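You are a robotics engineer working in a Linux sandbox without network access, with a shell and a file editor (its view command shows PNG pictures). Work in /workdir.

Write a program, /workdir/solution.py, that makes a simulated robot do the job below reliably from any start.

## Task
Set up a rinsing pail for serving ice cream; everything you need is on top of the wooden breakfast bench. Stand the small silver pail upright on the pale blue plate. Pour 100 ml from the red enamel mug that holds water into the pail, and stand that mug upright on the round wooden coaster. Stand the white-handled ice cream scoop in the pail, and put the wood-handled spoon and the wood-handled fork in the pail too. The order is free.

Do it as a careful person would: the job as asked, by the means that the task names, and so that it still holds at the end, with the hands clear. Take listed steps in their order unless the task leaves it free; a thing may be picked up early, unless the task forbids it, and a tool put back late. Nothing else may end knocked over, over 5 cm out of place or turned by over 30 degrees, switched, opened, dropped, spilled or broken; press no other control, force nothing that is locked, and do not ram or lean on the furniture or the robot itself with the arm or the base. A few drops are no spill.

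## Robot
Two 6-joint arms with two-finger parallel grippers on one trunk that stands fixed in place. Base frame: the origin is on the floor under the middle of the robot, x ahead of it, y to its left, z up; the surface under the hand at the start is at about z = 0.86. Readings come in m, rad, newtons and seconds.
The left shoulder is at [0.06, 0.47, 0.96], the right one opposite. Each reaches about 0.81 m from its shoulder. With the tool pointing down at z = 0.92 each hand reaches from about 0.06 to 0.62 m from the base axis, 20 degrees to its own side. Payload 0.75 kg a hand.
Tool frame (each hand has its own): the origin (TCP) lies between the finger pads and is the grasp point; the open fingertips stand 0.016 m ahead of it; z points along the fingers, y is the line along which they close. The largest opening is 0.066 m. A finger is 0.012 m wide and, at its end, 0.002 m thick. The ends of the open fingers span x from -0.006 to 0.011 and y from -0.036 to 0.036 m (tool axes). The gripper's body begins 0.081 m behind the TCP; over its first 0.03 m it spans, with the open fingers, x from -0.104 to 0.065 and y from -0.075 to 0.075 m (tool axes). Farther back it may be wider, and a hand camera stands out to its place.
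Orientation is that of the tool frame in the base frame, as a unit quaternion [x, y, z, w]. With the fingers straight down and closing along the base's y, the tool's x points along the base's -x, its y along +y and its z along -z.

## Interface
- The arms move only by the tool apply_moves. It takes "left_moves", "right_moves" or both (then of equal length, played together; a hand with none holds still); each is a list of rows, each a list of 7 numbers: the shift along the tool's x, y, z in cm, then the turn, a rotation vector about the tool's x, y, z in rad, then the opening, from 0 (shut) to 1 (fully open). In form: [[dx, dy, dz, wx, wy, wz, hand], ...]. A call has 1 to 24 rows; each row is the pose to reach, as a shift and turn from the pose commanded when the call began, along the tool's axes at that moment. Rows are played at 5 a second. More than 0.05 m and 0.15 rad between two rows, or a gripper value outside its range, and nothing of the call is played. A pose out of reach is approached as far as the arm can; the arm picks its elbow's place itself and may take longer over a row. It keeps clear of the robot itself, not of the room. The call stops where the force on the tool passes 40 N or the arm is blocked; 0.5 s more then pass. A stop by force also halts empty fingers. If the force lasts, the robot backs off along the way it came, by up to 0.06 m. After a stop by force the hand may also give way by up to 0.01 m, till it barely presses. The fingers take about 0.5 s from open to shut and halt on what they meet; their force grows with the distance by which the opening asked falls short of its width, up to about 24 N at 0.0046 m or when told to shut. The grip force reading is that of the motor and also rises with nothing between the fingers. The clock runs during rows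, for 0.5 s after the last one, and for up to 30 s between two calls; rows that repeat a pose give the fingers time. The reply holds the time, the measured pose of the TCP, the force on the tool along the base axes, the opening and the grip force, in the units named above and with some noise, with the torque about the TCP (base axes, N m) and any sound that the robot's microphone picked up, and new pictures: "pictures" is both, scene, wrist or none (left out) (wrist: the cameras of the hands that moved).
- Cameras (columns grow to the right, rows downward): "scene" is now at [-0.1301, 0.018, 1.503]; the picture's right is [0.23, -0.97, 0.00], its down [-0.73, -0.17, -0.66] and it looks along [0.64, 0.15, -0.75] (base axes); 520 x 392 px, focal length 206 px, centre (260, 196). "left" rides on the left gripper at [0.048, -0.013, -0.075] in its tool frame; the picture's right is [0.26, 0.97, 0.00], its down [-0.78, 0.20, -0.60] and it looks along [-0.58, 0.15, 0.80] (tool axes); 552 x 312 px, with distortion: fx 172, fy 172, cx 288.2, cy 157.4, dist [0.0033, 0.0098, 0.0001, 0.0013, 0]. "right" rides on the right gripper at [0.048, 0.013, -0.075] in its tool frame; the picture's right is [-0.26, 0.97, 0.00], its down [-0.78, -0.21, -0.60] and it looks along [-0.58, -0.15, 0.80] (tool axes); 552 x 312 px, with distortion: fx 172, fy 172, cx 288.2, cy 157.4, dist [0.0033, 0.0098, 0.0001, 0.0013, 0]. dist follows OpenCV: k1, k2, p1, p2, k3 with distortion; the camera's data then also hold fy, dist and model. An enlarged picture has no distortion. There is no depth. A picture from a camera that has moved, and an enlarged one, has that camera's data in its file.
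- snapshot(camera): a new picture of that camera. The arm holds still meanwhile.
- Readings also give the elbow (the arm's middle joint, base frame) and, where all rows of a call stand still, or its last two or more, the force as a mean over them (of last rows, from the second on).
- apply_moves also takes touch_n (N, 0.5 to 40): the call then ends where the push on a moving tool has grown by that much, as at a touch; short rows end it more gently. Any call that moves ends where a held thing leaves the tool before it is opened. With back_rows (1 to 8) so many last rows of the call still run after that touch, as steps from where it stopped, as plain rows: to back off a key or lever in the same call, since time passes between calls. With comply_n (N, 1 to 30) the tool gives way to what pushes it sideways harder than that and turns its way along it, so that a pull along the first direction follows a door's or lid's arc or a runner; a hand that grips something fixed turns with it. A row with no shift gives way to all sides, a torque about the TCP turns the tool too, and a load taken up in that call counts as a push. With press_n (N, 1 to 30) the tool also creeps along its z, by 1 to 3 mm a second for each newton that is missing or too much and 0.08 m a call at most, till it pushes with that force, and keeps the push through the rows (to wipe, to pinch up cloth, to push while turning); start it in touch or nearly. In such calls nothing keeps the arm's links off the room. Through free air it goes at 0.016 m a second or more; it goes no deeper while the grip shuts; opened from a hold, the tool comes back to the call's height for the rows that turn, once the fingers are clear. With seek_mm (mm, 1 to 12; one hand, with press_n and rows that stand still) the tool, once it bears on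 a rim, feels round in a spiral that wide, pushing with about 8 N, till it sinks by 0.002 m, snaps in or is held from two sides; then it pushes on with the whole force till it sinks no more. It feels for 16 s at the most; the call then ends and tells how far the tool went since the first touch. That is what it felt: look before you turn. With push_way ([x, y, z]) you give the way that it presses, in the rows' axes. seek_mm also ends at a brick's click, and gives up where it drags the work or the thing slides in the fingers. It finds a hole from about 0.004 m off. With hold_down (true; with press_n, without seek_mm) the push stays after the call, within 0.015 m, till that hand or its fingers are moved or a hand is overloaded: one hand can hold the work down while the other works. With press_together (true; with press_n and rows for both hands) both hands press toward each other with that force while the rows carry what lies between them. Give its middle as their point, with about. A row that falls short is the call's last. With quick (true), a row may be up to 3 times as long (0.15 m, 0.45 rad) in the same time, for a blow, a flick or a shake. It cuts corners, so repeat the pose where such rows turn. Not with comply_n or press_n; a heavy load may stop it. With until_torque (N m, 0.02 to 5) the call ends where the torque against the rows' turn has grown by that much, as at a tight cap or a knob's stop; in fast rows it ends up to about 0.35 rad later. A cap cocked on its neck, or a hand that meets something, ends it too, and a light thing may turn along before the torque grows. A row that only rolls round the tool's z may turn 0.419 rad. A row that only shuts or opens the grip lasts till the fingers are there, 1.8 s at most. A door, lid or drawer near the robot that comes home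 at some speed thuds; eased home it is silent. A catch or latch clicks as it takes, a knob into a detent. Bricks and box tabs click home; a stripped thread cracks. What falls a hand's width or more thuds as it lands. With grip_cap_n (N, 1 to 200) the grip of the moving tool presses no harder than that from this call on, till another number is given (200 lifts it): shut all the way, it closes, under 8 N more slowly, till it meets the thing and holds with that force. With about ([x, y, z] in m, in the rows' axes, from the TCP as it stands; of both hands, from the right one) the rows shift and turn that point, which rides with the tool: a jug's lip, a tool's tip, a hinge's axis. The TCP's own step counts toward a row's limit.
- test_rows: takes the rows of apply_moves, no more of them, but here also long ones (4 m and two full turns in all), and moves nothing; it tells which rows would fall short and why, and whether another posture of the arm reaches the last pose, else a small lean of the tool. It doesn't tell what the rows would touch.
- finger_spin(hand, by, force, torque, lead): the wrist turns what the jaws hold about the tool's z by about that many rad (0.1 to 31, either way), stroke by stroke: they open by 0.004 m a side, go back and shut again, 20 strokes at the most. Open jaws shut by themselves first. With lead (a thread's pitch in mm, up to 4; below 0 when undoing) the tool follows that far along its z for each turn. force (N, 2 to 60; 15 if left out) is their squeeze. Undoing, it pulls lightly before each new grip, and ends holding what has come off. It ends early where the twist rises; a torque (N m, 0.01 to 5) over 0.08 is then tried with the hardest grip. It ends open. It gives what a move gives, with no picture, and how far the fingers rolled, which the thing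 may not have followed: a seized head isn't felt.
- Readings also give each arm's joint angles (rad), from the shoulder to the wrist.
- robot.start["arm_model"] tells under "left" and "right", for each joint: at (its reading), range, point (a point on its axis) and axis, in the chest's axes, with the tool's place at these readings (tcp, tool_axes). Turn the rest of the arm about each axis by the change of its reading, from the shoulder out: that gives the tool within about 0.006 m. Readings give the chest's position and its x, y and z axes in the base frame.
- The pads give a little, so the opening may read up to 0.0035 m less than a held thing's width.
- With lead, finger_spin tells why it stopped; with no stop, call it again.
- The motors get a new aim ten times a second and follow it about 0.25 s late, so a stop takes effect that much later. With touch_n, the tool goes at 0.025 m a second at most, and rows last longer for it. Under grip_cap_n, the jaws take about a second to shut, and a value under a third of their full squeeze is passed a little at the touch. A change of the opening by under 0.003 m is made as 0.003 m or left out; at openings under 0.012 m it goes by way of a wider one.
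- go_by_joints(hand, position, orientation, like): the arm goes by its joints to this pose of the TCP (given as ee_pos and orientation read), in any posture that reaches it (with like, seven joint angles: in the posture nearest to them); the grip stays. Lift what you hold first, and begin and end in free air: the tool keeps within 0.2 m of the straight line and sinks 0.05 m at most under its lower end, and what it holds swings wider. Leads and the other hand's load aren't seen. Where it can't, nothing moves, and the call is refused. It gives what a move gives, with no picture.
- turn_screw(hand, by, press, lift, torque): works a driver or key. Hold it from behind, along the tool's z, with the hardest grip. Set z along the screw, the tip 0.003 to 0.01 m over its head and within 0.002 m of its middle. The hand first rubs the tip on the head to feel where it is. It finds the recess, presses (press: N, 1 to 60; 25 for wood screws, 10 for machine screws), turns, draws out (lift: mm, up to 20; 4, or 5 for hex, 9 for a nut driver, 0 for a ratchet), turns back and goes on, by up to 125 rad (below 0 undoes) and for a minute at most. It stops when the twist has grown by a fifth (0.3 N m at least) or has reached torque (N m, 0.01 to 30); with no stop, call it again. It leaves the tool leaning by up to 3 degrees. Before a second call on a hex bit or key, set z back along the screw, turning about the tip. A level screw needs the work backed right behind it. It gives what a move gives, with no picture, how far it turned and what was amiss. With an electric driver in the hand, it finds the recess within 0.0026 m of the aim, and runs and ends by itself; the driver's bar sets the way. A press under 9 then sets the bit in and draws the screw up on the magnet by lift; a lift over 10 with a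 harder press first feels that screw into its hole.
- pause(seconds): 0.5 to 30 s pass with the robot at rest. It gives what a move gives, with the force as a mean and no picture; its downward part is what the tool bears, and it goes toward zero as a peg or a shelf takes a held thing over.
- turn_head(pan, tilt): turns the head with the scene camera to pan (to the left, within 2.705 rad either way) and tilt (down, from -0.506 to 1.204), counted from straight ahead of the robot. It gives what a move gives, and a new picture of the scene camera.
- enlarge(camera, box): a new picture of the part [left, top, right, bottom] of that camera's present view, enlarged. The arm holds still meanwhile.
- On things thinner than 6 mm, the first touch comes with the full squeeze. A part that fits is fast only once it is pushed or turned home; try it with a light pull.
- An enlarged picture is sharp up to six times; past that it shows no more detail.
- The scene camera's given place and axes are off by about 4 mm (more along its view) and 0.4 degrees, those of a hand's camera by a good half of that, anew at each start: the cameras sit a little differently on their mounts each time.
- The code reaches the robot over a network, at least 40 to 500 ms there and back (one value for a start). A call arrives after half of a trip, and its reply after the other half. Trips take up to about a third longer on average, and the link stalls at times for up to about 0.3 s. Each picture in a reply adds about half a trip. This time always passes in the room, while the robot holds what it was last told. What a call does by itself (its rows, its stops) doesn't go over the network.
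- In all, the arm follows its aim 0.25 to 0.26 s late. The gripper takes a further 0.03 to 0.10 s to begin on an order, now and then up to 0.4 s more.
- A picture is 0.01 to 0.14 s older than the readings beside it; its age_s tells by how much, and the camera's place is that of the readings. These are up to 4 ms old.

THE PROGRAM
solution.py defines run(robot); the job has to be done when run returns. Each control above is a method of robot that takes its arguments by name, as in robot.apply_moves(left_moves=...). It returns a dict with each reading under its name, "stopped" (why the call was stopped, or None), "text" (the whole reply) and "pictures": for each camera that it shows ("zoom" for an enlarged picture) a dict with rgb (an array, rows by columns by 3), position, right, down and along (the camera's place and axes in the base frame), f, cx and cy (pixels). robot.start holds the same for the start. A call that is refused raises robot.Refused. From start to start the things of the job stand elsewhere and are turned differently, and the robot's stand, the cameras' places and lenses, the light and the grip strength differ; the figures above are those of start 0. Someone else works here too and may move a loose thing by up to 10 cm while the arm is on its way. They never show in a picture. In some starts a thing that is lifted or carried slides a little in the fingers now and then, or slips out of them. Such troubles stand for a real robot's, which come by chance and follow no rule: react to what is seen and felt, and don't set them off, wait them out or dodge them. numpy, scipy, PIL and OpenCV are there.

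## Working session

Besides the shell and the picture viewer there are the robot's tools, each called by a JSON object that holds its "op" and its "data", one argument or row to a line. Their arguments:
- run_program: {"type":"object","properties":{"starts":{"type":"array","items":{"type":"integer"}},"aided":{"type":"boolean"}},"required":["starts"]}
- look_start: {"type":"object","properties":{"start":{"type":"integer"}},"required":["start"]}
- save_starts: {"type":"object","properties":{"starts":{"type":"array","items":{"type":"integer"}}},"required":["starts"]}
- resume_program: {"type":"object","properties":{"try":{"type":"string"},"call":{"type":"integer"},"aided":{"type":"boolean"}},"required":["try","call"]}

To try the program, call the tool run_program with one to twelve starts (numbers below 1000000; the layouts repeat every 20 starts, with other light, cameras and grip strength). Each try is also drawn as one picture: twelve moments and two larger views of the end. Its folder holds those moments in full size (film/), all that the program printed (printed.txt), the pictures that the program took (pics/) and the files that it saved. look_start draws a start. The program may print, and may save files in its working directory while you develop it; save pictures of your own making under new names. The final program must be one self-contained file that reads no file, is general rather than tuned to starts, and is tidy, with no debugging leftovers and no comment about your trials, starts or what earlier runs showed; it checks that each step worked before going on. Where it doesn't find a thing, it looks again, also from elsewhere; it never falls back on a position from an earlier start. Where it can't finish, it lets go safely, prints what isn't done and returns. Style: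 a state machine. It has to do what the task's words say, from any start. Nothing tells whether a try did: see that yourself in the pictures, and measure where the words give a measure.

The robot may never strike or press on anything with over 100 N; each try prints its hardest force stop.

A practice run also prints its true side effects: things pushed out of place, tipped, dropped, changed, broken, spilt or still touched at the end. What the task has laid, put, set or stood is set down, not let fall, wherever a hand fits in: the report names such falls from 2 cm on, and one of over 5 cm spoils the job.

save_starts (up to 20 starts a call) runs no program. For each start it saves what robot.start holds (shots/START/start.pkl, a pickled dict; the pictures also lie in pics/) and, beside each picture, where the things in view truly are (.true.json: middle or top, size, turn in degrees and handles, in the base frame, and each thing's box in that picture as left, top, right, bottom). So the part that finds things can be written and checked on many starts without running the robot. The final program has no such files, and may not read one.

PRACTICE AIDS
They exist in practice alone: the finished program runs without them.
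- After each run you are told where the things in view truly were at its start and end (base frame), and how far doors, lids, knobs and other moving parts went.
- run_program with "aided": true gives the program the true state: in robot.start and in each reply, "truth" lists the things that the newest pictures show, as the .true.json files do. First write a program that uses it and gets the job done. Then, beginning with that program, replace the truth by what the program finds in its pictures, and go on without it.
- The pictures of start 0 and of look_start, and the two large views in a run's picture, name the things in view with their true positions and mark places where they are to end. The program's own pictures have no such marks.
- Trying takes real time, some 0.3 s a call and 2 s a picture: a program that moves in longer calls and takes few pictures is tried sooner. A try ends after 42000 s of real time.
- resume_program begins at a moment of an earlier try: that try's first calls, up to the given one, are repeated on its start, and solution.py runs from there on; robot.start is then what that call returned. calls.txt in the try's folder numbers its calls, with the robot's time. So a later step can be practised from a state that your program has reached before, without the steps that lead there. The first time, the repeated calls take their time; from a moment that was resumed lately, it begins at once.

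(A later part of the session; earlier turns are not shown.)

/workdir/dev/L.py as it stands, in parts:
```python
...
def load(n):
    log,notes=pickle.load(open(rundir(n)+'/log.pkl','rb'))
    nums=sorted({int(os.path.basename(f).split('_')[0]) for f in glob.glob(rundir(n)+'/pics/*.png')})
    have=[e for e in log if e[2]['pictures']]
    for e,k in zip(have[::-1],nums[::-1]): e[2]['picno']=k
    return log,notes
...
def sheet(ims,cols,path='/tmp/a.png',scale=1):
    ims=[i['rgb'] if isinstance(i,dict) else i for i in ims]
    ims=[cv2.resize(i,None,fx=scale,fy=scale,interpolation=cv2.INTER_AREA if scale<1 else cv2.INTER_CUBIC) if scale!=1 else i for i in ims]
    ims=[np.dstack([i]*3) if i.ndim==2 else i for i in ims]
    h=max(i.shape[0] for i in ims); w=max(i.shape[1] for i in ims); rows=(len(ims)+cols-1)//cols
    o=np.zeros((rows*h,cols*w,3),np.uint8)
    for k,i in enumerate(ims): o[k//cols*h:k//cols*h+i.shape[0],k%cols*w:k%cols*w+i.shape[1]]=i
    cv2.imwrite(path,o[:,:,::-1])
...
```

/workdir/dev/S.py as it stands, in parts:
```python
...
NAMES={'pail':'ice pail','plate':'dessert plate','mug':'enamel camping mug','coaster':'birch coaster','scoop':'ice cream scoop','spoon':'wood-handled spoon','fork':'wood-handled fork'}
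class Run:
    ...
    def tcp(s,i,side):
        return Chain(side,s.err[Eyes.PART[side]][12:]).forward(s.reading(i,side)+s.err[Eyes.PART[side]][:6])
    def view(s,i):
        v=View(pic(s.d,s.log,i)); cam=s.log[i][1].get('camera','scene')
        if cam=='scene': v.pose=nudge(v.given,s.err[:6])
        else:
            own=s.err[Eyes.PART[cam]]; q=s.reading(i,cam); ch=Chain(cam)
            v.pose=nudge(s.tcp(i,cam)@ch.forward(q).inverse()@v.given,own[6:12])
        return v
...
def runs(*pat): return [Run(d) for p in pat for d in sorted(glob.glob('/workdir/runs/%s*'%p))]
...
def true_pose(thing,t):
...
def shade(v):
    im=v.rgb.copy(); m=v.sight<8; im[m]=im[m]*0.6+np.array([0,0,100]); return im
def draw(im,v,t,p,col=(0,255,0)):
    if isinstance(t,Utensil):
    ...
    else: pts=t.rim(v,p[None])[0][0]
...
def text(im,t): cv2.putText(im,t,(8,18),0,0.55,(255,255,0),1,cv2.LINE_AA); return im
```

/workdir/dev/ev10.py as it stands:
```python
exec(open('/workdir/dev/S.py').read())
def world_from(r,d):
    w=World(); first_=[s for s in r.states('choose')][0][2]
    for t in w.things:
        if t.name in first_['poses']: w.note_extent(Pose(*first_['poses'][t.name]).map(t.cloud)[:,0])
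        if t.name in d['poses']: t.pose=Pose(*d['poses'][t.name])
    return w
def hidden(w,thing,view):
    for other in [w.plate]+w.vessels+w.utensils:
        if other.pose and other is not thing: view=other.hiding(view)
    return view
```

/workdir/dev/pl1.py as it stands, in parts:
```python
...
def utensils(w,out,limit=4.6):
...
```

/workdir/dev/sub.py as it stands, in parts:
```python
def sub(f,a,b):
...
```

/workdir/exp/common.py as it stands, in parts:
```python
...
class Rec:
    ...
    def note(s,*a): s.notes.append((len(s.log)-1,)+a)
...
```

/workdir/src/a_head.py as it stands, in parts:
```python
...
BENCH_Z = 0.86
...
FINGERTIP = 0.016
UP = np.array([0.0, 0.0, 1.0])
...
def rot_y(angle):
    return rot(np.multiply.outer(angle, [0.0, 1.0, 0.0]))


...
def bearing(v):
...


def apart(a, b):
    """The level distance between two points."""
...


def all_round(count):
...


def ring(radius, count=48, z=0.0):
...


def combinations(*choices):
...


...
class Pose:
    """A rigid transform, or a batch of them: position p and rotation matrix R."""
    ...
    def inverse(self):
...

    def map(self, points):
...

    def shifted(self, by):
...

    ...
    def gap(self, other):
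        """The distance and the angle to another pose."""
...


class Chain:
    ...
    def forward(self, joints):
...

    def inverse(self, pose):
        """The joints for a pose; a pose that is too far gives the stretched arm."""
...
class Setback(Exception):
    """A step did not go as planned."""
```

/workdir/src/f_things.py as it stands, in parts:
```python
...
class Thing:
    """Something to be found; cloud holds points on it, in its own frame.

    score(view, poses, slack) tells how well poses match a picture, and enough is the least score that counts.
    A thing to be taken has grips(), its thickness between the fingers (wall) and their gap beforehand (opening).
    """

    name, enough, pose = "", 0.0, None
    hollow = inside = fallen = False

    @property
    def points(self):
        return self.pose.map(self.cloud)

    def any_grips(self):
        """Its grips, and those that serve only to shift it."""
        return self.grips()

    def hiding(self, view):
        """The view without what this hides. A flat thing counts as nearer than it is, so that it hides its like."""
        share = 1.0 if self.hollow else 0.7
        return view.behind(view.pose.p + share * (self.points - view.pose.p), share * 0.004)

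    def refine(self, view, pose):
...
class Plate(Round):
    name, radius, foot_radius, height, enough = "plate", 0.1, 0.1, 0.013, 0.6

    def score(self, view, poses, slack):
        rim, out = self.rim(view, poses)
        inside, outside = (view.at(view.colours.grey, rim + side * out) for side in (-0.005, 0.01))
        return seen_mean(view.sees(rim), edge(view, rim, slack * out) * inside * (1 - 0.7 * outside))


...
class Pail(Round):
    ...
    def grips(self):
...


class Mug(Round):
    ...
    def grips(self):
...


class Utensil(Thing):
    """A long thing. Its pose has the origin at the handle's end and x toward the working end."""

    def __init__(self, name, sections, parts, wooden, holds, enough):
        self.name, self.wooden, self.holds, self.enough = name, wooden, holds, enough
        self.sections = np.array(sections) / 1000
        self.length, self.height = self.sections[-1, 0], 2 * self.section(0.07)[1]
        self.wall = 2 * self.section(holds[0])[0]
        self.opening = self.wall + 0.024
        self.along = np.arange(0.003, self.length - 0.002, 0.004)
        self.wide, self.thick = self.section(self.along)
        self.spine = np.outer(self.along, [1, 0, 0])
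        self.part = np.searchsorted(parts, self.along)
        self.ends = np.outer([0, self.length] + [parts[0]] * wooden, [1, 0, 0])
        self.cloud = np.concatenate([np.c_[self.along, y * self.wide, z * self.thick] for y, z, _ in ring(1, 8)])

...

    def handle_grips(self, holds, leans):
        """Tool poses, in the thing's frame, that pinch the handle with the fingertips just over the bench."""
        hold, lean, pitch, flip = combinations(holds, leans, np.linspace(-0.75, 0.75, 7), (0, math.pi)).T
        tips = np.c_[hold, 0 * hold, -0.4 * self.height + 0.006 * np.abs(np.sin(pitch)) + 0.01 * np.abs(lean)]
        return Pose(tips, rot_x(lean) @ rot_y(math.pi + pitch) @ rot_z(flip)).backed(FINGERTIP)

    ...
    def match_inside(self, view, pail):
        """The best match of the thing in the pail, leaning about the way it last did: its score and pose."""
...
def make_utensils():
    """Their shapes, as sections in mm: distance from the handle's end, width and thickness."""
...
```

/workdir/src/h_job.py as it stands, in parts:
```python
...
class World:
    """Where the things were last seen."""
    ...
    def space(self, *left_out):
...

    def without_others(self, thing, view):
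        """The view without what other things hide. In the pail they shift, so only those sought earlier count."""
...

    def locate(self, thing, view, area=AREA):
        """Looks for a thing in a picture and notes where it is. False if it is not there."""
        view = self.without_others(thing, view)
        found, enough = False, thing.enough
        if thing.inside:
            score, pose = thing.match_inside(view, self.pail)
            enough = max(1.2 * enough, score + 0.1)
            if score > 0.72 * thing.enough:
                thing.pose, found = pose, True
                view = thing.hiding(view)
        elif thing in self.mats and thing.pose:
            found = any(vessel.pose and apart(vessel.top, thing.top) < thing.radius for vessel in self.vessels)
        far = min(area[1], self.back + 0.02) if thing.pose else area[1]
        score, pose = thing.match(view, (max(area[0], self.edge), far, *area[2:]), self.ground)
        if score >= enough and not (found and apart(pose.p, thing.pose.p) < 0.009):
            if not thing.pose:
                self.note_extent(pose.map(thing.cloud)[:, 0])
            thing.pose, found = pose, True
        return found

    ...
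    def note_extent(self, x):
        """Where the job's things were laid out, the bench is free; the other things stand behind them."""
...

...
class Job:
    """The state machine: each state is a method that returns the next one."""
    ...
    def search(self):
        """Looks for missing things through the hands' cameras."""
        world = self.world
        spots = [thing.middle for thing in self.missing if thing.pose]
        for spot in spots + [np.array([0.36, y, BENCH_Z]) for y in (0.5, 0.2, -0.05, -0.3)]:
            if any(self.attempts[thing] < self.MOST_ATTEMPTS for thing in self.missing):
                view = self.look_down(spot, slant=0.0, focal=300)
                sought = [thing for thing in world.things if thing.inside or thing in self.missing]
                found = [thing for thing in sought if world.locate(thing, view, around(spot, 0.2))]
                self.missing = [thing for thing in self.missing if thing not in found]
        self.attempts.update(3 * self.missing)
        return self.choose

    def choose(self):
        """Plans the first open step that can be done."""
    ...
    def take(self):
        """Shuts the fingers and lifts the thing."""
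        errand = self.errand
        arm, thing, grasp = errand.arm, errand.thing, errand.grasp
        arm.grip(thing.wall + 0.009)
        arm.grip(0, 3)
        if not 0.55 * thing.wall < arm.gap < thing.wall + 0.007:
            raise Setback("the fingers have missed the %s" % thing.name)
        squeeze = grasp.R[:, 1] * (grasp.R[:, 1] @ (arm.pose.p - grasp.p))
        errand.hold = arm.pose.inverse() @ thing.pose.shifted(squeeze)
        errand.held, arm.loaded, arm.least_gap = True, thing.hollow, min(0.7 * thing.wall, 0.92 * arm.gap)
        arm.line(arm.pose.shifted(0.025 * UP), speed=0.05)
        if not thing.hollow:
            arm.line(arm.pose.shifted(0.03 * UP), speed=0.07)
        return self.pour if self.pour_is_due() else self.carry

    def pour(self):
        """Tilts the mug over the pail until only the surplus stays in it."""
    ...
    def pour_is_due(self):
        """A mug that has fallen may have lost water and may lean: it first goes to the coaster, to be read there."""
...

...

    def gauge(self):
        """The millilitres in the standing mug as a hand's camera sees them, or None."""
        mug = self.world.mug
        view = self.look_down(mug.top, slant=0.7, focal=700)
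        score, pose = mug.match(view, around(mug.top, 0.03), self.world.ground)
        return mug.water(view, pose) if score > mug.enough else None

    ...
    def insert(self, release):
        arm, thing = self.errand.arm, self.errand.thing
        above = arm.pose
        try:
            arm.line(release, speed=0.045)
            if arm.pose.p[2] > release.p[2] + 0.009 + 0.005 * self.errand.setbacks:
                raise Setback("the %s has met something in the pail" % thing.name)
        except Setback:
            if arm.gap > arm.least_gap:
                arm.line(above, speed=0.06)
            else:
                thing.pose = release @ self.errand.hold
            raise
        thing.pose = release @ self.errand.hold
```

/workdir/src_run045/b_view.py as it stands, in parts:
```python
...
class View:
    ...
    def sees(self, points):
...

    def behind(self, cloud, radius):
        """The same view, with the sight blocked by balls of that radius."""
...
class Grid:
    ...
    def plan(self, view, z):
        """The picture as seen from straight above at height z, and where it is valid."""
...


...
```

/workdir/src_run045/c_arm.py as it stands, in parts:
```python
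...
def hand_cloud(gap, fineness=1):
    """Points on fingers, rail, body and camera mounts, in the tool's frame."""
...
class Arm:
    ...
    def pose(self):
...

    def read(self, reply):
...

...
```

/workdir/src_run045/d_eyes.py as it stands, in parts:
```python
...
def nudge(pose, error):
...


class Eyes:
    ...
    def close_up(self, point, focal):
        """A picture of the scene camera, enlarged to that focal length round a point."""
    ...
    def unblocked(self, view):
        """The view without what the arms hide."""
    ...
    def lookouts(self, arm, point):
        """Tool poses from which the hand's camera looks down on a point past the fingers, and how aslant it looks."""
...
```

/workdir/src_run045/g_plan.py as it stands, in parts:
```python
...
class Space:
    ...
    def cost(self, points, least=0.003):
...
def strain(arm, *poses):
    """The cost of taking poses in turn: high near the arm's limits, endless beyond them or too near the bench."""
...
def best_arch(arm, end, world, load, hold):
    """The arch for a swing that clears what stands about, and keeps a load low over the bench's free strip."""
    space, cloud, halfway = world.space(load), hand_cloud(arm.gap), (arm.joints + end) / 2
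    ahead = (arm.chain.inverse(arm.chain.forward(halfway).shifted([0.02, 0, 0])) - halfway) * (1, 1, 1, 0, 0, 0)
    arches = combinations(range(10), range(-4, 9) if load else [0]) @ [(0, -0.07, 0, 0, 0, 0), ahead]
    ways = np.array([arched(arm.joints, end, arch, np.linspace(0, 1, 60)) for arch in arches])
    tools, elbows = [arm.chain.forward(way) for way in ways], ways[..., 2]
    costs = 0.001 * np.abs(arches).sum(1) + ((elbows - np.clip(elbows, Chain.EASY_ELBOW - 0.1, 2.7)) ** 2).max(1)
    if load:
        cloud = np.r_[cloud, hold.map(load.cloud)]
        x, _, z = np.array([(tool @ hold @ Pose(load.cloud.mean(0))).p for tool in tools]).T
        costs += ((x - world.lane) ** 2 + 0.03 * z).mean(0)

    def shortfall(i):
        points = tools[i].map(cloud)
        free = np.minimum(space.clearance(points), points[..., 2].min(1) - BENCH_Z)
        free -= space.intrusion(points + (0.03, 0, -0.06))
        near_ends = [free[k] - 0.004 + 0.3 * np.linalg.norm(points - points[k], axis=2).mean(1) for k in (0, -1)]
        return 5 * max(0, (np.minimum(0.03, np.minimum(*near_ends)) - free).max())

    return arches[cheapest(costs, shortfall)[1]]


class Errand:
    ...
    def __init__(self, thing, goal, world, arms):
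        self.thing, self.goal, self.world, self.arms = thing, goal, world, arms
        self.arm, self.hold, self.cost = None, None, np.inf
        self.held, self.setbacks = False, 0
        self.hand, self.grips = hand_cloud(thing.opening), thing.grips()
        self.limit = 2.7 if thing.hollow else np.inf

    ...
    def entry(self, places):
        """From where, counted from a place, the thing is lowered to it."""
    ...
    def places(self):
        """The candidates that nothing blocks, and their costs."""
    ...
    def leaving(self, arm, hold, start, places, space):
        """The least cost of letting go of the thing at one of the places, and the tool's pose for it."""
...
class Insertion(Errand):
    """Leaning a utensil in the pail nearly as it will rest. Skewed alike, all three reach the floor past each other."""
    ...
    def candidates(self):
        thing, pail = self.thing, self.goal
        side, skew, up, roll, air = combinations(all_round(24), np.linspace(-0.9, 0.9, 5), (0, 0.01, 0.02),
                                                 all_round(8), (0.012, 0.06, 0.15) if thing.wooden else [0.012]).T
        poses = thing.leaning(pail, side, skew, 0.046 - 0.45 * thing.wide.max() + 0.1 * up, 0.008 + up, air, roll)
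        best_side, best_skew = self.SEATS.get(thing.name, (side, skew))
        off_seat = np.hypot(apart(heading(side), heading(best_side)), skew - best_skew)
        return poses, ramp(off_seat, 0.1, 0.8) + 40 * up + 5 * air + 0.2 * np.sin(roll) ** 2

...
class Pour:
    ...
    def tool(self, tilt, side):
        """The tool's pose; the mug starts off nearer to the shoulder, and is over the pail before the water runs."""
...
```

View /tmp/a.png

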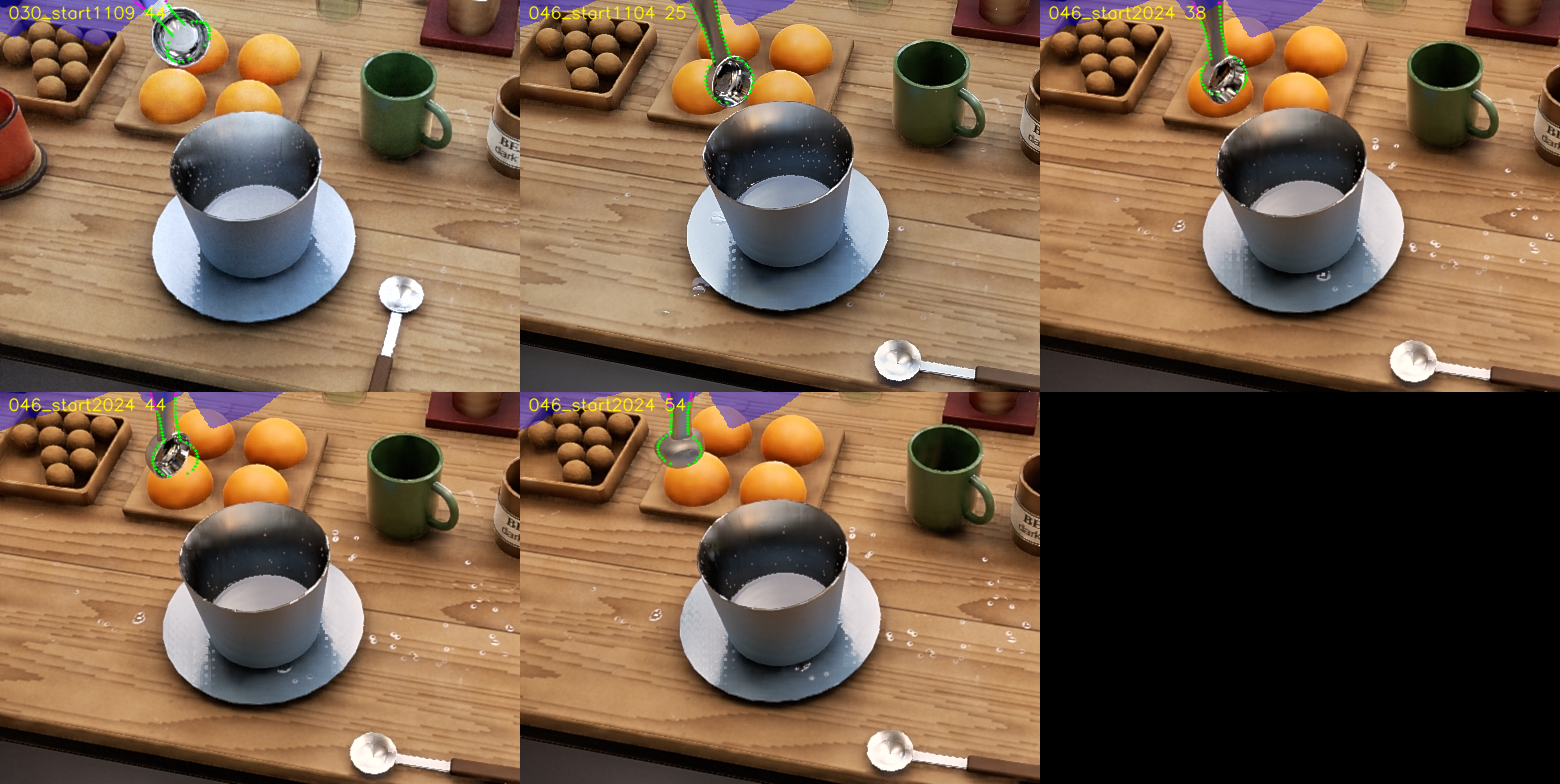

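```bash
cd /workdir && export OMP_NUM_THREADS=1 OPENBLAS_NUM_THREADS=1 && python3 - <<'E'
exec(open('dev/sub.py').read())
f='src/f_things.py'
sub(f,'''    name, enough, pose = "", 0.0, None
    hollow = inside = fallen = False
''','''    name, enough, pose, nearness = "", 0.0, None, 1.0
    hollow = inside = fallen = swivels = False
''')
sub(f,'''        share = 1.0 if self.hollow else 0.7
        return view.behind(view.pose.p + share * (self.points - view.pose.p), share * 0.004)
''','''        return view.behind(view.pose.p + self.nearness * (self.points - view.pose.p), self.nearness * 0.004)
''')
sub(f,'''"plate", 0.1, 0.1, 0.013, 0.6
''','''"plate", 0.1, 0.1, 0.013, 0.6
    nearness = 0.5
''')
sub(f,'''    """A long thing. Its pose has the origin at the handle's end and x toward the working end."""

''','''    """A long thing. Its pose has the origin at the handle's end and x toward the working end."""

    nearness = 0.7
    FIRM_HOLDS = (0.064, 0.07)

''')
sub(f,'''        self.name, self.wooden, self.holds, self.enough = name, wooden, holds, enough
''','''        self.name, self.wooden, self.swivels, self.holds, self.enough = name, wooden, not wooden, holds, enough
''')
sub(f,'''    def handle_grips(self, holds, leans):
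''','''    def match_held(self, view, tool, hold):
        """Its pose if it has clearly swivelled or slid in the fingers, else None."""
        pivot, steps = Pose(hold.inverse().map(0.4 * FINGERTIP * UP) * (1, 0, 0)), np.array([3, 1, 1, 0, 30, 10]) / 1000

        def held(guesses):
            return tool @ hold @ pivot @ nudge(pivot, guesses * steps).inverse()

        def score(guesses, slack):
            return self.score(view, held(guesses), slack) - guesses ** 2 @ (1e-4, 1e-3, 1e-3, 0, 5e-5, 1e-3)

        best, guess = search(score, combinations(range(-6, 27, 2), [0], [0], [0], range(-33, 34), [0]), steps > 0)
        shift = np.linalg.norm(held(guess).map(self.ends[1]) - (tool @ hold).map(self.ends[1]))
        return held(guess) if shift > 0.03 and best > score(np.zeros((1, 6)), 0.003)[0] + 0.13 else None

    def handle_grips(self, holds, leans):
''')
E
cat > dev/sw3.py <<'E'
exec(open('/workdir/dev/S.py').read())
s=make_utensils()[0]; ims=[]; _search=search; last={}
def search(score,g,steps):
    b,x=_search(score,g,steps); last.update(b=b,x=x,s0=score(np.zeros((1,6)),.003)[0]); return b,x
def test(r,v,tool,hold,label):
    t=time.time(); p=s.match_held(v,tool,hold); x=last['x']
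    if p or abs(x[0])>5 or abs(x[4])>5: print(r.name,label,'ALARM' if p else 'no   ','slide %.0f swivel %.0f best %.2f in place %.2f'%(3*x[0],np.degrees(.03*x[4]),last['b'],last['s0']),'%.1fs'%(time.time()-t))
    if p: ims.append(text(draw(shade(v),v,s,p),r.name))
n=0
for d in [d for p in sys.argv[1:] for d in sorted(glob.glob('/workdir/runs/%s*'%p)) if os.path.exists(d+'/log.pkl') and glob.glob(d+'/pics/*.png')]:
    r=Run(d)
    for t in r.notes:
        if t[1]=='trial': n+=1; test(r,r.mview(t[0]),r.tcp(t[0],'left'),Pose(*t[2]['hold']),'tilt %d'%t[2]['tilt'])
    for st in r.states('has_moved'):
        if st[2]['thing']!='scoop' or st[2]['kind']!='Insertion': continue
        r.err=st[2]['errors']; side=st[2]['arm']; i=st[0]+1; hold=Pose(*st[2]['hold']); tool=r.tcp(i,side)
        try: v=r.mview(i)
        except KeyError: continue
        n+=1; test(r,v,tool,hold,'off %.0f'%(1e3*np.linalg.norm((tool@hold).map([s.length/2,0,0])-r.truth_at(i)['scoop']['centre'])))
print(n); sheet(ims[:9],3)
E
python3 dev/sw3.py 029 03 044 046 047
```

```text
030_start1109 off 63 ALARM slide 34 swivel -29 best 0.46 in place 0.23 0.2s
030_start1116 off 8 no    slide 26 swivel -1 best 0.37 in place 0.47 0.1s
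030_start1118 off 6 no    slide -46 swivel 12 best 0.26 in place 0.23 0.1s
031_start1116 off 2 no    slide -36 swivel 3 best 0.25 in place 0.19 0.1s
031_start1124 off 2 no    slide -35 swivel 15 best 0.29 in place 0.22 0.1s
031_start1125 off 4 no    slide -41 swivel 6 best 0.29 in place 0.26 0.1s
031_start1130 off 4 no    slide -49 swivel 2 best 0.25 in place 0.16 0.1s
031_start1137 off 3 no    slide -12 swivel -21 best 0.64 in place 0.52 0.1s
032_start77 off 3 no    slide -21 swivel -22 best 0.29 in place 0.20 0.2s
035_start2010 off 4 no    slide -46 swivel 6 best 0.26 in place 0.13 0.2s
037_start1121 off 72 no    slide 68 swivel 0 best 0.26 in place 0.17 0.2s
037_start1137 off 4 ALARM slide -48 swivel 38 best 0.31 in place 0.18 0.2s
037_start2006 off 10 no    slide 7 swivel -9 best 0.38 in place 0.12 0.2s
037_start2010 off 4 no    slide -40 swivel 7 best 0.27 in place 0.20 0.2s
038_start1124 off 3 no    slide -31 swivel 13 best 0.31 in place 0.21 0.2s
038_start2010 off 4 no    slide -38 swivel 16 best 0.27 in place 0.19 0.2s
044_start2034 off 8 no    slide 19 swivel 4 best 0.39 in place 0.32 0.2s
046_start1104 off 26 ALARM slide -11 swivel -29 best 0.26 in place 0.08 0.2s
046_start2024 off 37 ALARM slide -0 swivel -38 best 0.27 in place 0.06 0.2s
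046_start2024 off 39 ALARM slide -3 swivel -44 best 0.27 in place 0.06 0.2s
046_start2024 off 44 ALARM slide 2 swivel -53 best 0.30 in place 0.06 0.2s
047_start2024 tilt 23 ALARM slide -1 swivel -23 best 0.66 in place 0.15 0.2s
047_start2024 tilt 3 no    slide 19 swivel -4 best 0.50 in place 0.58 0.1s
047_start2024 tilt 1 no    slide 21 swivel -4 best 0.51 in place 0.60 0.1s
047_start2024 tilt 9 no    slide 17 swivel -10 best 0.53 in place 0.45 0.1s
65
```

View /tmp/a.png

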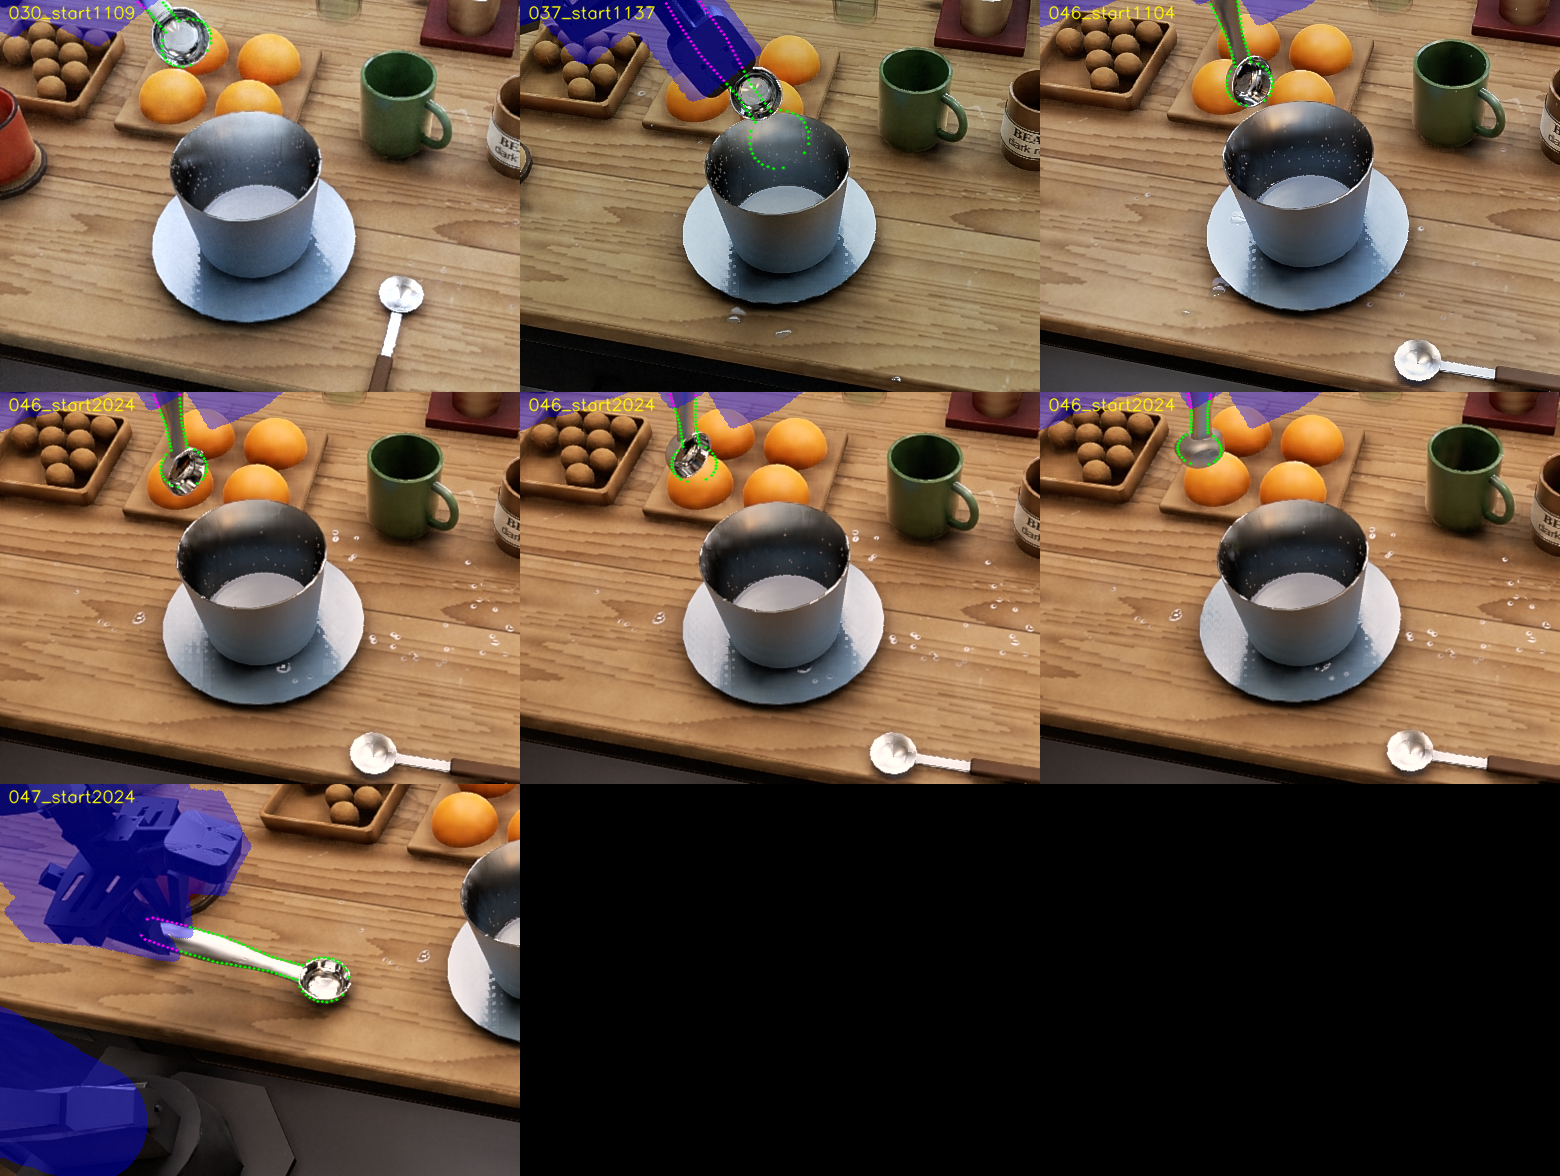

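```bash
cd /workdir && export OMP_NUM_THREADS=1 OPENBLAS_NUM_THREADS=1 && python3 - <<'E'
exec(open('dev/sub.py').read())
f='src/f_things.py'
s=open(f).read(); a=s.index('    def match_held'); b=s.index('    def handle_grips')
s=s[:a]+'''    def swivelled(self, view, tool, hold):
        """Its pose if it has clearly swivelled down between the fingers, else None."""
        pivot = Pose(hold.inverse().map(0.4 * FINGERTIP * UP) * (1, 0, 0))
        steps = np.array([0.001, 0.001, 0.001, 0, math.copysign(0.03, (tool @ hold).R[2, 2]), 0.01])

        def held(guesses):
            return nudge(tool @ hold @ pivot, guesses * steps) @ pivot.inverse()

        def score(guesses, slack):
            return self.score(view, held(guesses), slack) - guesses ** 2 @ (1e-3, 1e-3, 1e-3, 0, 5e-5, 1e-3)

        best, guess = search(score, np.outer(range(-3, 34), [0, 0, 0, 0, 1, 0]), steps != 0)
        return held(guess) if guess[4] > 7 and best > score(np.zeros((1, 6)), 0.003)[0] + 0.1 else None

'''+s[b:]
open(f,'w').write(s)
sub(f,'hollow = inside = fallen = swivels = False','hollow = round_handle = inside = fallen = False')
sub(f,'''        self.name, self.wooden, self.swivels, self.holds, self.enough = name, wooden, not wooden, holds, enough
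''','''        self.name, self.wooden, self.holds, self.enough = name, wooden, holds, enough
        self.round_handle, self.airs = not wooden, self.AIRS if wooden else self.AIRS[:1]
''')
sub(f,'''    FIRM_HOLDS = (0.064, 0.07)
''','''    AIRS = (0.012, 0.06, 0.15)  # how far over the pail's rim the handle may point when it is let go
''')
sub(f,'''    def handle_grips(self, holds, leans):
''','''    def hold_firmer(self):
        """From now on it is taken nearer its middle, and so may have to enter the pail more steeply."""
        self.holds, self.airs = (0.064, 0.07), self.AIRS

    def handle_grips(self, holds, leans):
''')
f='src/g_plan.py'
sub(f,'''        side, skew, up, roll, air = combinations(all_round(24), np.linspace(-0.9, 0.9, 5), (0, 0.01, 0.02),
                                                 all_round(8), (0.012, 0.06, 0.15) if thing.wooden else [0.012]).T
''','''        side, skew, up, roll, air = combinations(all_round(24), np.linspace(-0.9, 0.9, 5), (0, 0.01, 0.02),
                                                 all_round(8), [0.4] if self.dangling else thing.airs).T
''')
sub(f,"self.held, self.setbacks = False, 0","self.held, self.dangling, self.setbacks = False, False, 0")
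f='src/h_job.py'
sub(f,'''        if not 0.55 * thing.wall < arm.gap < thing.wall + 0.007:
''','''        if not (0.9 if thing.round_handle else 0.55) * thing.wall < arm.gap < thing.wall + 0.007:
''')
sub(f,'''        return self.pour if self.pour_is_due() else self.carry

''','''        if self.swivelled():
            print("The %s swivels in the fingers and is taken anew." % thing.name)
            thing.hold_firmer()
            return self.put_back
        return self.pour if self.pour_is_due() else self.carry

''')
sub(f,'''    def gauge(self):
''','''    def swivelled(self):
        """Looks whether a round handle has swivelled in the fingers, and gives the thing's pose if so."""
        arm, thing, hold = self.errand.arm, self.errand.thing, self.errand.hold
        if not thing.round_handle:
            return None
        view = self.eyes.close_up((arm.pose @ hold).map(thing.cloud.mean(0)), 800)
        return thing.swivelled(self.eyes.unblocked(view), arm.pose, hold)

    def gauge(self):
''')
sub(f,'''        above = arm.pose
        try:
''','''        above, dangling = arm.pose, self.swivelled()
        if dangling:
            self.errand.hold, self.errand.dangling = above.inverse() @ dangling, True
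            raise Setback("the %s has swivelled in the fingers" % thing.name)
        try:
''')
E
sed -i 's/s.match_held/s.swivelled/; s/3\*x\[0\]/x[0]/' dev/sw3.py; python3 dev/sw3.py 029 03 044 046 047
cat > /tmp/z.py <<'E'
exec(open('/workdir/dev/ev10.py').read())
ims=[]
r=runs('046_start2024')[0]; I=[i for i in r.pics() if r.kind(i)[1]==300]
sp=make_utensils()[2]
for i in I[:4]:
    v=r.mview(i); ims.append(text(draw(shade(v),v,sp,true_pose(sp,r.T['spoon'])),'2024 %d'%i))
r=runs('046_start1104')[0]; I=[i for i in r.pics() if r.kind(i)[1]==300 and i>185]
for i in [I[0]]+I[-3:]:
    d=r.state_at(i)[2]; w=world_from(r,d); v=r.mview(i); t=w.utensils[0]; h=w.without_others(t,v); s,p=t.match_inside(h,w.pail)
    ims.append(text(draw(shade(h),h,t,p),'1104 %d %.2f'%(i,s)))
sheet(ims,4)
E
python3 /tmp/z.py
```

```text
030_start1109 off 63 ALARM slide -1 swivel 44 best 0.44 in place 0.23 0.1s
035_start2016 off 9 no    slide -6 swivel 1 best 0.37 in place 0.45 0.1s
046_start1104 off 26 ALARM slide 1 swivel 25 best 0.25 in place 0.08 0.1s
046_start2024 off 37 ALARM slide 0 swivel 38 best 0.27 in place 0.06 0.1s
046_start2024 off 39 ALARM slide -1 swivel 44 best 0.26 in place 0.06 0.1s
046_start2024 off 44 ALARM slide 2 swivel 54 best 0.30 in place 0.06 0.1s
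047_start2024 tilt 23 ALARM slide 1 swivel 23 best 0.66 in place 0.15 0.1s
65
```

View /tmp/a.png

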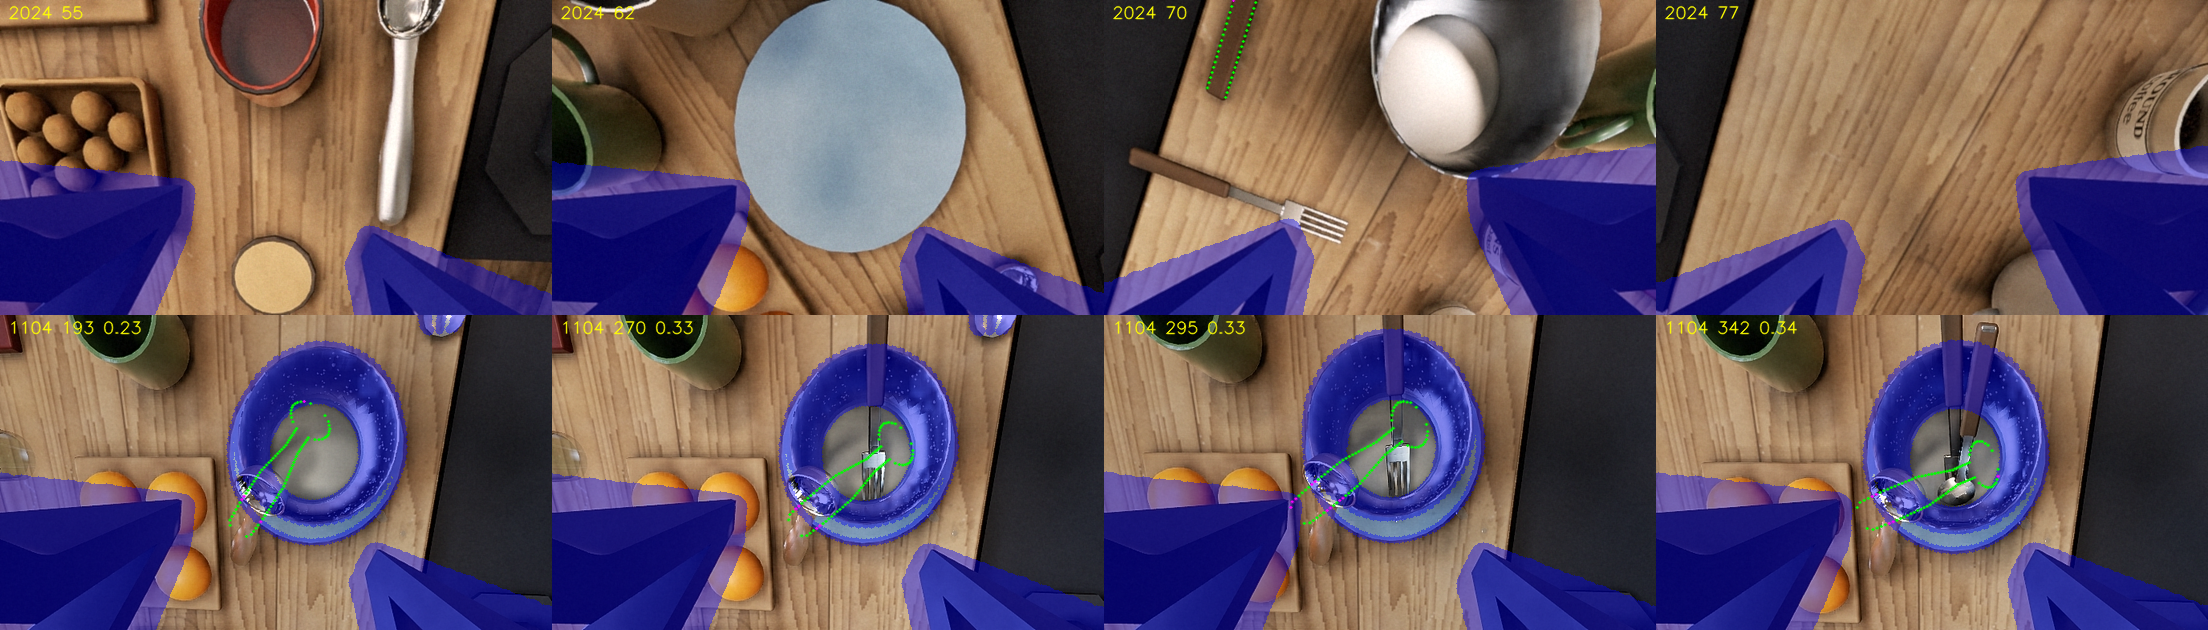

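```bash
cd /workdir && export OMP_NUM_THREADS=1 OPENBLAS_NUM_THREADS=1 && cat > dev/ev18.py <<'E'
# in-pail scores in hand views and last survey
exec(open('/workdir/dev/ev10.py').read())
for d in [d for p in sys.argv[1:] for d in sorted(glob.glob('/workdir/runs/%s*'%p)) if os.path.exists(d+'/log.pkl') and glob.glob(d+'/pics/*.png')]:
    r=Run(d)
    for i in [i for i in r.pics() if r.kind(i)[1]==300]:
        st=r.state_at(i)[2]; r.err=st['errors']; w=world_from(r,st)
        if not w.pail.pose: continue
        try: v=r.mview(i)
        except KeyError: continue
        if v.sees(w.pail.top+ring(.06)).mean()<.6: continue
        T=r.truth_at(i); out=[]
        for t in w.utensils:
            if t.inside:
                s,p=t.match_inside(w.without_others(t,v),w.pail); t.pose=p
                out.append('%s %.2f (%d mm)%s'%(t.name,s,1e3*np.linalg.norm(t.middle-T[t.name]['centre']),'*'*(t.name in st['missing'])))
        if out: print(r.name,i,' | '.join(out))
E
python3 dev/ev18.py 029 03 044 046
```

```text
029_start1100 242 scoop 0.50 (11 mm) | fork 0.52 (7 mm) | spoon 0.43 (10 mm)*
029_start1105 260 scoop 0.48 (2 mm) | fork 0.42 (11 mm) | spoon 0.35 (4 mm)*
030_start1100 246 scoop 0.49 (4 mm) | fork 0.55 (9 mm) | spoon 0.17 (912 mm)*
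030_start1100 260 scoop 0.39 (36 mm) | spoon 0.24 (912 mm)*
030_start1100 307 scoop 0.54 (9 mm) | spoon 0.21 (912 mm)*
030_start1100 321 scoop 0.40 (35 mm) | spoon 0.23 (912 mm)*
030_start1101 288 scoop 0.40 (18 mm) | fork 0.44 (20 mm) | spoon 0.68 (12 mm)*
030_start1116 318 scoop 0.48 (18 mm) | fork 0.49 (11 mm) | spoon 0.45 (12 mm)*
031_start1130 274 scoop 0.41 (14 mm) | fork 0.55 (4 mm) | spoon 0.59 (12 mm)*
032_start77 294 scoop 0.48 (12 mm) | fork 0.48 (9 mm) | spoon 0.71 (6 mm)*
037_start1121 289 scoop 0.49 (11 mm) | fork 0.47 (10 mm) | spoon 0.57 (13 mm)*
046_start1104 193 scoop 0.23 (73 mm)*
046_start1104 206 scoop 0.22 (71 mm)*
046_start1104 270 scoop 0.33 (79 mm)* | fork 0.52 (4 mm)
046_start1104 295 scoop 0.33 (86 mm)* | fork 0.73 (2 mm)
046_start1104 342 scoop 0.34 (74 mm)* | fork 0.55 (19 mm) | spoon 0.58 (14 mm)
046_start2024 273 scoop 0.26 (136 mm)*
046_start2024 349 scoop 0.21 (102 mm)*
046_start2026 263 scoop 0.50 (16 mm) | fork 0.55 (10 mm) | spoon 0.74 (5 mm)*
```

```bash
cd /workdir && export OMP_NUM_THREADS=1 OPENBLAS_NUM_THREADS=1 && python3 - <<'E'
exec(open('dev/sub.py').read())
sub('src/f_things.py','hollow = round_handle = inside = fallen = False','hollow = round_handle = inside = fallen = lost = False')
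f='src/h_job.py'
sub(f,"if score > 0.72 * thing.enough:","if score > (1.0 if thing.lost else 0.72) * thing.enough:")
sub(f,"[np.array([0.36, y, BENCH_Z]) for y in (0.5, 0.2, -0.05, -0.3)]","[np.array([world.edge + 0.15, y, BENCH_Z]) for y in np.linspace(0.56, -0.28, 8)]")
sub(f,'''        self.attempts.update(3 * self.missing)
''','''        self.attempts.update(3 * self.missing)
        for thing in world.things:
            thing.lost = thing in self.missing
''')
E
cat dev/pl3.py | head -20; cat > dev/pl4.py <<'E'
# scoop plans per layout: default, firmer, and dangling re-plan; search lookouts
exec(open('/workdir/dev/S.py').read())
class Fake:
    def __init__(s,k): s.start=pickle.load(open('/workdir/shots/%d/start.pkl'%k,'rb'))
for lay in range(int(sys.argv[1]),20,2):
    job=Job(Fake(lay)); w=job.world; T={o['name']:o for o in json.load(open('/workdir/shots/%d/pics/000_scene.true.json'%lay))['things']}
    for t in w.things: t.pose=true_pose(t,T[NAMES[t.name]]); w.note_extent(t.points[:,0])
    w.edge=w.plate.pose.p[0]-.175; bad=[]
    for y in np.linspace(.56,-.28,8):
        spot=np.array([w.edge+.15,y,BENCH_Z]); arm=min(job.arms,key=lambda a:apart(a.chain.shoulder,spot)); tools,sl=job.eyes.lookouts(arm,spot)
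        c=strain(arm,tools)+w.space().cost(tools.map(hand_cloud(.066))); bad.append('%.1f'%sl[np.argmin(c+8*sl)] if np.isfinite(c.min()) else 'X')
    w.pail.pose=Pose(w.plate.top); w.mug.pose=Pose(w.coaster.top); s=w.utensils[0]; out=[]
    for firm in (0,1):
        if firm: s.hold_firmer()
        e=Insertion(s,w.pail,w,job.arms).plan(0)
        if not np.isfinite(e.cost): out.append('none'); continue
        c,tool=e.leaving(e.arm,e.hold,e.grasp,e.places(),w.space(s)); p=tool@e.hold
        out.append('%s cost %.1f hold %.0f slope %.0f side %.1f'%(e.arm.side[0],e.cost,1e3*e.hold.inverse().map(FINGERTIP*UP)[0],np.degrees(np.arcsin(-p.R[2,0])),bearing(-p.R[:,0])))
        if not firm:
            above=tool.shifted(e.entry(p)); q=above@e.hold; piv=Pose(e.hold.inverse().map(.4*FINGERTIP*UP)*(1,0,0))
            e.hold=above.inverse()@q@piv@Pose(R=rot_y(math.copysign(.55,q.R[2,2])))@piv.inverse(); e.dangling=True
            c,tool=e.leaving(e.arm,e.hold,above,e.places(),w.space(s)); out.append('dangle %.1f turn %.0f ylean %.0f'%(c,np.degrees(above.gap(tool)[1]),np.degrees(np.arcsin(tool.R[2,1]))))
    print(lay,' | '.join(out),' '.join(bad),flush=True)
E
(python3 dev/pl4.py 0 > /tmp/o1 & python3 dev/pl4.py 1 > /tmp/o2; wait); cat /tmp/o1 /tmp/o2 | sort -n
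```

```text
# replans from logged worlds
import sys; _a=sys.argv[1:]; sys.argv=sys.argv[:1]
exec(open('/workdir/dev/pl1.py').read())
def world_at(r,s):
    w=World(); w.eye=np.array([-.13,.018,1.5]); s0=r.states('approach')[0][2]
    for x in(s0,s):
        for t in w.things:
            t.pose=Pose(*x['poses'][t.name])
            if x is s0: w.note_extent(t.points[:,0])
    return w
0 l cost 2.5 hold 35 slope 51 side 1.3 | dangle 3.2 turn 55 ylean -10 | l cost 3.0 hold 64 slope 61 side 1.3 0.1 0.1 0.1 0.1 0.1 0.1 0.1 0.1
1 l cost 2.2 hold 35 slope 51 side 1.3 | dangle 3.2 turn 55 ylean -10 | l cost 2.6 hold 64 slope 61 side 1.3 0.1 0.1 0.1 0.1 0.1 0.1 0.1 0.1
2 l cost 2.3 hold 35 slope 51 side 1.3 | dangle 3.0 turn 23 ylean -7 | l cost 2.6 hold 64 slope 61 side 1.3 0.1 0.1 0.1 0.1 0.1 0.1 0.1 0.1
3 l cost 2.5 hold 35 slope 51 side 1.3 | dangle 3.3 turn 42 ylean 10 | l cost 2.9 hold 70 slope 61 side 1.3 0.1 0.1 0.1 0.1 0.1 0.1 0.1 0.1
4 l cost 2.3 hold 35 slope 51 side 1.1 | dangle 3.1 turn 30 ylean -7 | l cost 2.4 hold 70 slope 61 side 1.3 0.1 0.1 0.1 0.1 0.1 0.1 0.1 0.1
5 l cost 2.4 hold 35 slope 51 side 1.3 | dangle 3.2 turn 55 ylean 7 | l cost 2.7 hold 64 slope 61 side 1.3 0.1 0.1 0.1 0.1 0.1 0.1 0.1 0.1
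6 l cost 2.2 hold 35 slope 51 side 1.3 | dangle 3.2 turn 55 ylean -10 | l cost 2.7 hold 64 slope 61 side 1.3 0.1 0.1 0.1 0.1 0.1 0.1 0.1 0.1
7 l cost 2.5 hold 35 slope 51 side 1.3 | dangle 3.2 turn 55 ylean 7 | l cost 2.8 hold 70 slope 61 side 1.3 0.1 0.1 0.1 0.1 0.1 0.1 0.1 0.1
8 l cost 2.6 hold 35 slope 51 side 1.3 | dangle 3.2 turn 55 ylean 7 | l cost 2.8 hold 70 slope 61 side 1.3 0.1 0.1 0.1 0.1 0.1 0.1 0.1 0.1
9 l cost 2.0 hold 35 slope 51 side 1.3 | dangle 3.1 turn 23 ylean -7 | l cost 2.4 hold 64 slope 61 side 1.3 0.1 0.1 0.1 0.1 0.1 0.1 0.1 0.1
10 l cost 2.3 hold 35 slope 51 side 1.3 | dangle 3.2 turn 23 ylean 7 | l cost 2.6 hold 64 slope 61 side 1.3 0.1 0.1 0.1 0.1 0.1 0.1 0.1 0.1
11 l cost 2.4 hold 35 slope 51 side 1.3 | dangle 3.4 turn 42 ylean 10 | l cost 2.8 hold 64 slope 61 side 1.3 0.1 0.1 0.1 0.1 0.1 0.1 0.1 0.1
12 l cost 2.3 hold 35 slope 51 side 1.3 | dangle 3.2 turn 55 ylean -10 | l cost 2.7 hold 64 slope 61 side 1.3 0.1 0.1 0.1 0.1 0.1 0.1 0.1 0.1
13 l cost 2.3 hold 35 slope 51 side 1.3 | dangle 3.2 turn 23 ylean 7 | l cost 2.3 hold 64 slope 61 side 1.3 0.1 0.1 0.1 0.1 0.1 0.1 0.1 0.1
14 l cost 3.9 hold 50 slope 43 side -0.0 | dangle 3.5 turn 35 ylean -7 | l cost 3.1 hold 70 slope 59 side 1.4 0.1 0.1 0.1 0.1 0.1 0.1 0.1 0.1
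15 l cost 2.5 hold 35 slope 51 side 1.3 | dangle 3.2 turn 55 ylean 7 | l cost 2.8 hold 70 slope 61 side 1.3 0.1 0.1 0.1 0.1 0.1 0.1 0.1 0.1
16 l cost 2.3 hold 35 slope 51 side 1.3 | dangle 3.2 turn 55 ylean -10 | l cost 2.6 hold 64 slope 61 side 1.3 0.1 0.1 0.1 0.1 0.1 0.1 0.1 0.1
17 l cost 2.3 hold 35 slope 51 side 1.3 | dangle 3.0 turn 23 ylean -7 | l cost 2.6 hold 64 slope 61 side 1.3 0.1 0.1 0.1 0.1 0.1 0.1 0.1 0.1
18 l cost 2.3 hold 35 slope 51 side 1.3 | dangle 3.1 turn 23 ylean 7 | l cost 2.6 hold 64 slope 61 side 1.3 0.1 0.1 0.1 0.1 0.1 0.1 0.1 0.1
19 l cost 2.5 hold 35 slope 51 side 1.3 | dangle 3.3 turn 42 ylean 10 | l cost 2.5 hold 70 slope 61 side 1.3 0.1 0.1 0.1 0.1 0.1 0.1 0.1 0.1
```

```bash
cd /workdir && python3 - <<'E'
exec(open('dev/sub.py').read())
sub('src/g_plan.py','''    arches = combinations(range(10), range(-4, 9) if load else [0]) @ [(0, -0.07, 0, 0, 0, 0), ahead]
''','''    bends = range(-4, 9) if load and apart(arm.pose.p, arm.chain.forward(end).p) > 0.09 else [0]
    arches = combinations(range(10), bends) @ [(0, -0.07, 0, 0, 0, 0), ahead]
''')
E
for s in 031_start1125 030_start1118 028_start1014 032_start77 029_start1102 025_start31; do python3 -c "
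import pickle;l,n=pickle.load(open('runs/$s/log.pkl','rb'));print('$s',l[0][2]['pictures']['scene']['f'])"; done
cat > exp/loose.py <<'E'
# practice: provoke a swivel by a first hold near the handle's end; in some starts skip the check after the lift
_init=Job.__init__; _sw=Job.swivelled; _locate=World.locate; _blind=[]
def _i(self,robot):
    _init(self,robot); f=round(robot.start['pictures']['scene']['f'],1)
    self.skip=f in SKIP; _blind[:]={253.0:['pail'],270.4:['spoon']}.get(f,[]); print('skip',self.skip,'blind',_blind)
    s=self.world.utensils[0]; grips=s.grips
    def g():
        G=grips()
        return G if s.holds[0]>.06 else G[(G.R[:,0,0]>.99)&(G.p[:,0]<.04)]
    if f!=253.0: s.grips=g
def _s(self):
    out=_sw(self); self.robot.note('swivel',out and (out.p,out.R))
    if self.skip: self.skip=False; print('after lift',bool(out)); return None
    return out
def _l(self,thing,view,area=World.AREA):
    if thing.name in _blind and view.f>700 and not thing.pose: return False
    had=thing.pose; ok=_locate(self,thing,view,area)
    if view.f<400 and not had: print('search',thing.name,ok and thing.middle)
    return ok
Job.__init__=_i; Job.swivelled=_s; World.locate=_l
E
```

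```text
031_start1125 239.3
030_start1118 213.0
028_start1014 232.1
032_start77 198.5
029_start1102 260.1
025_start31 253.2
```

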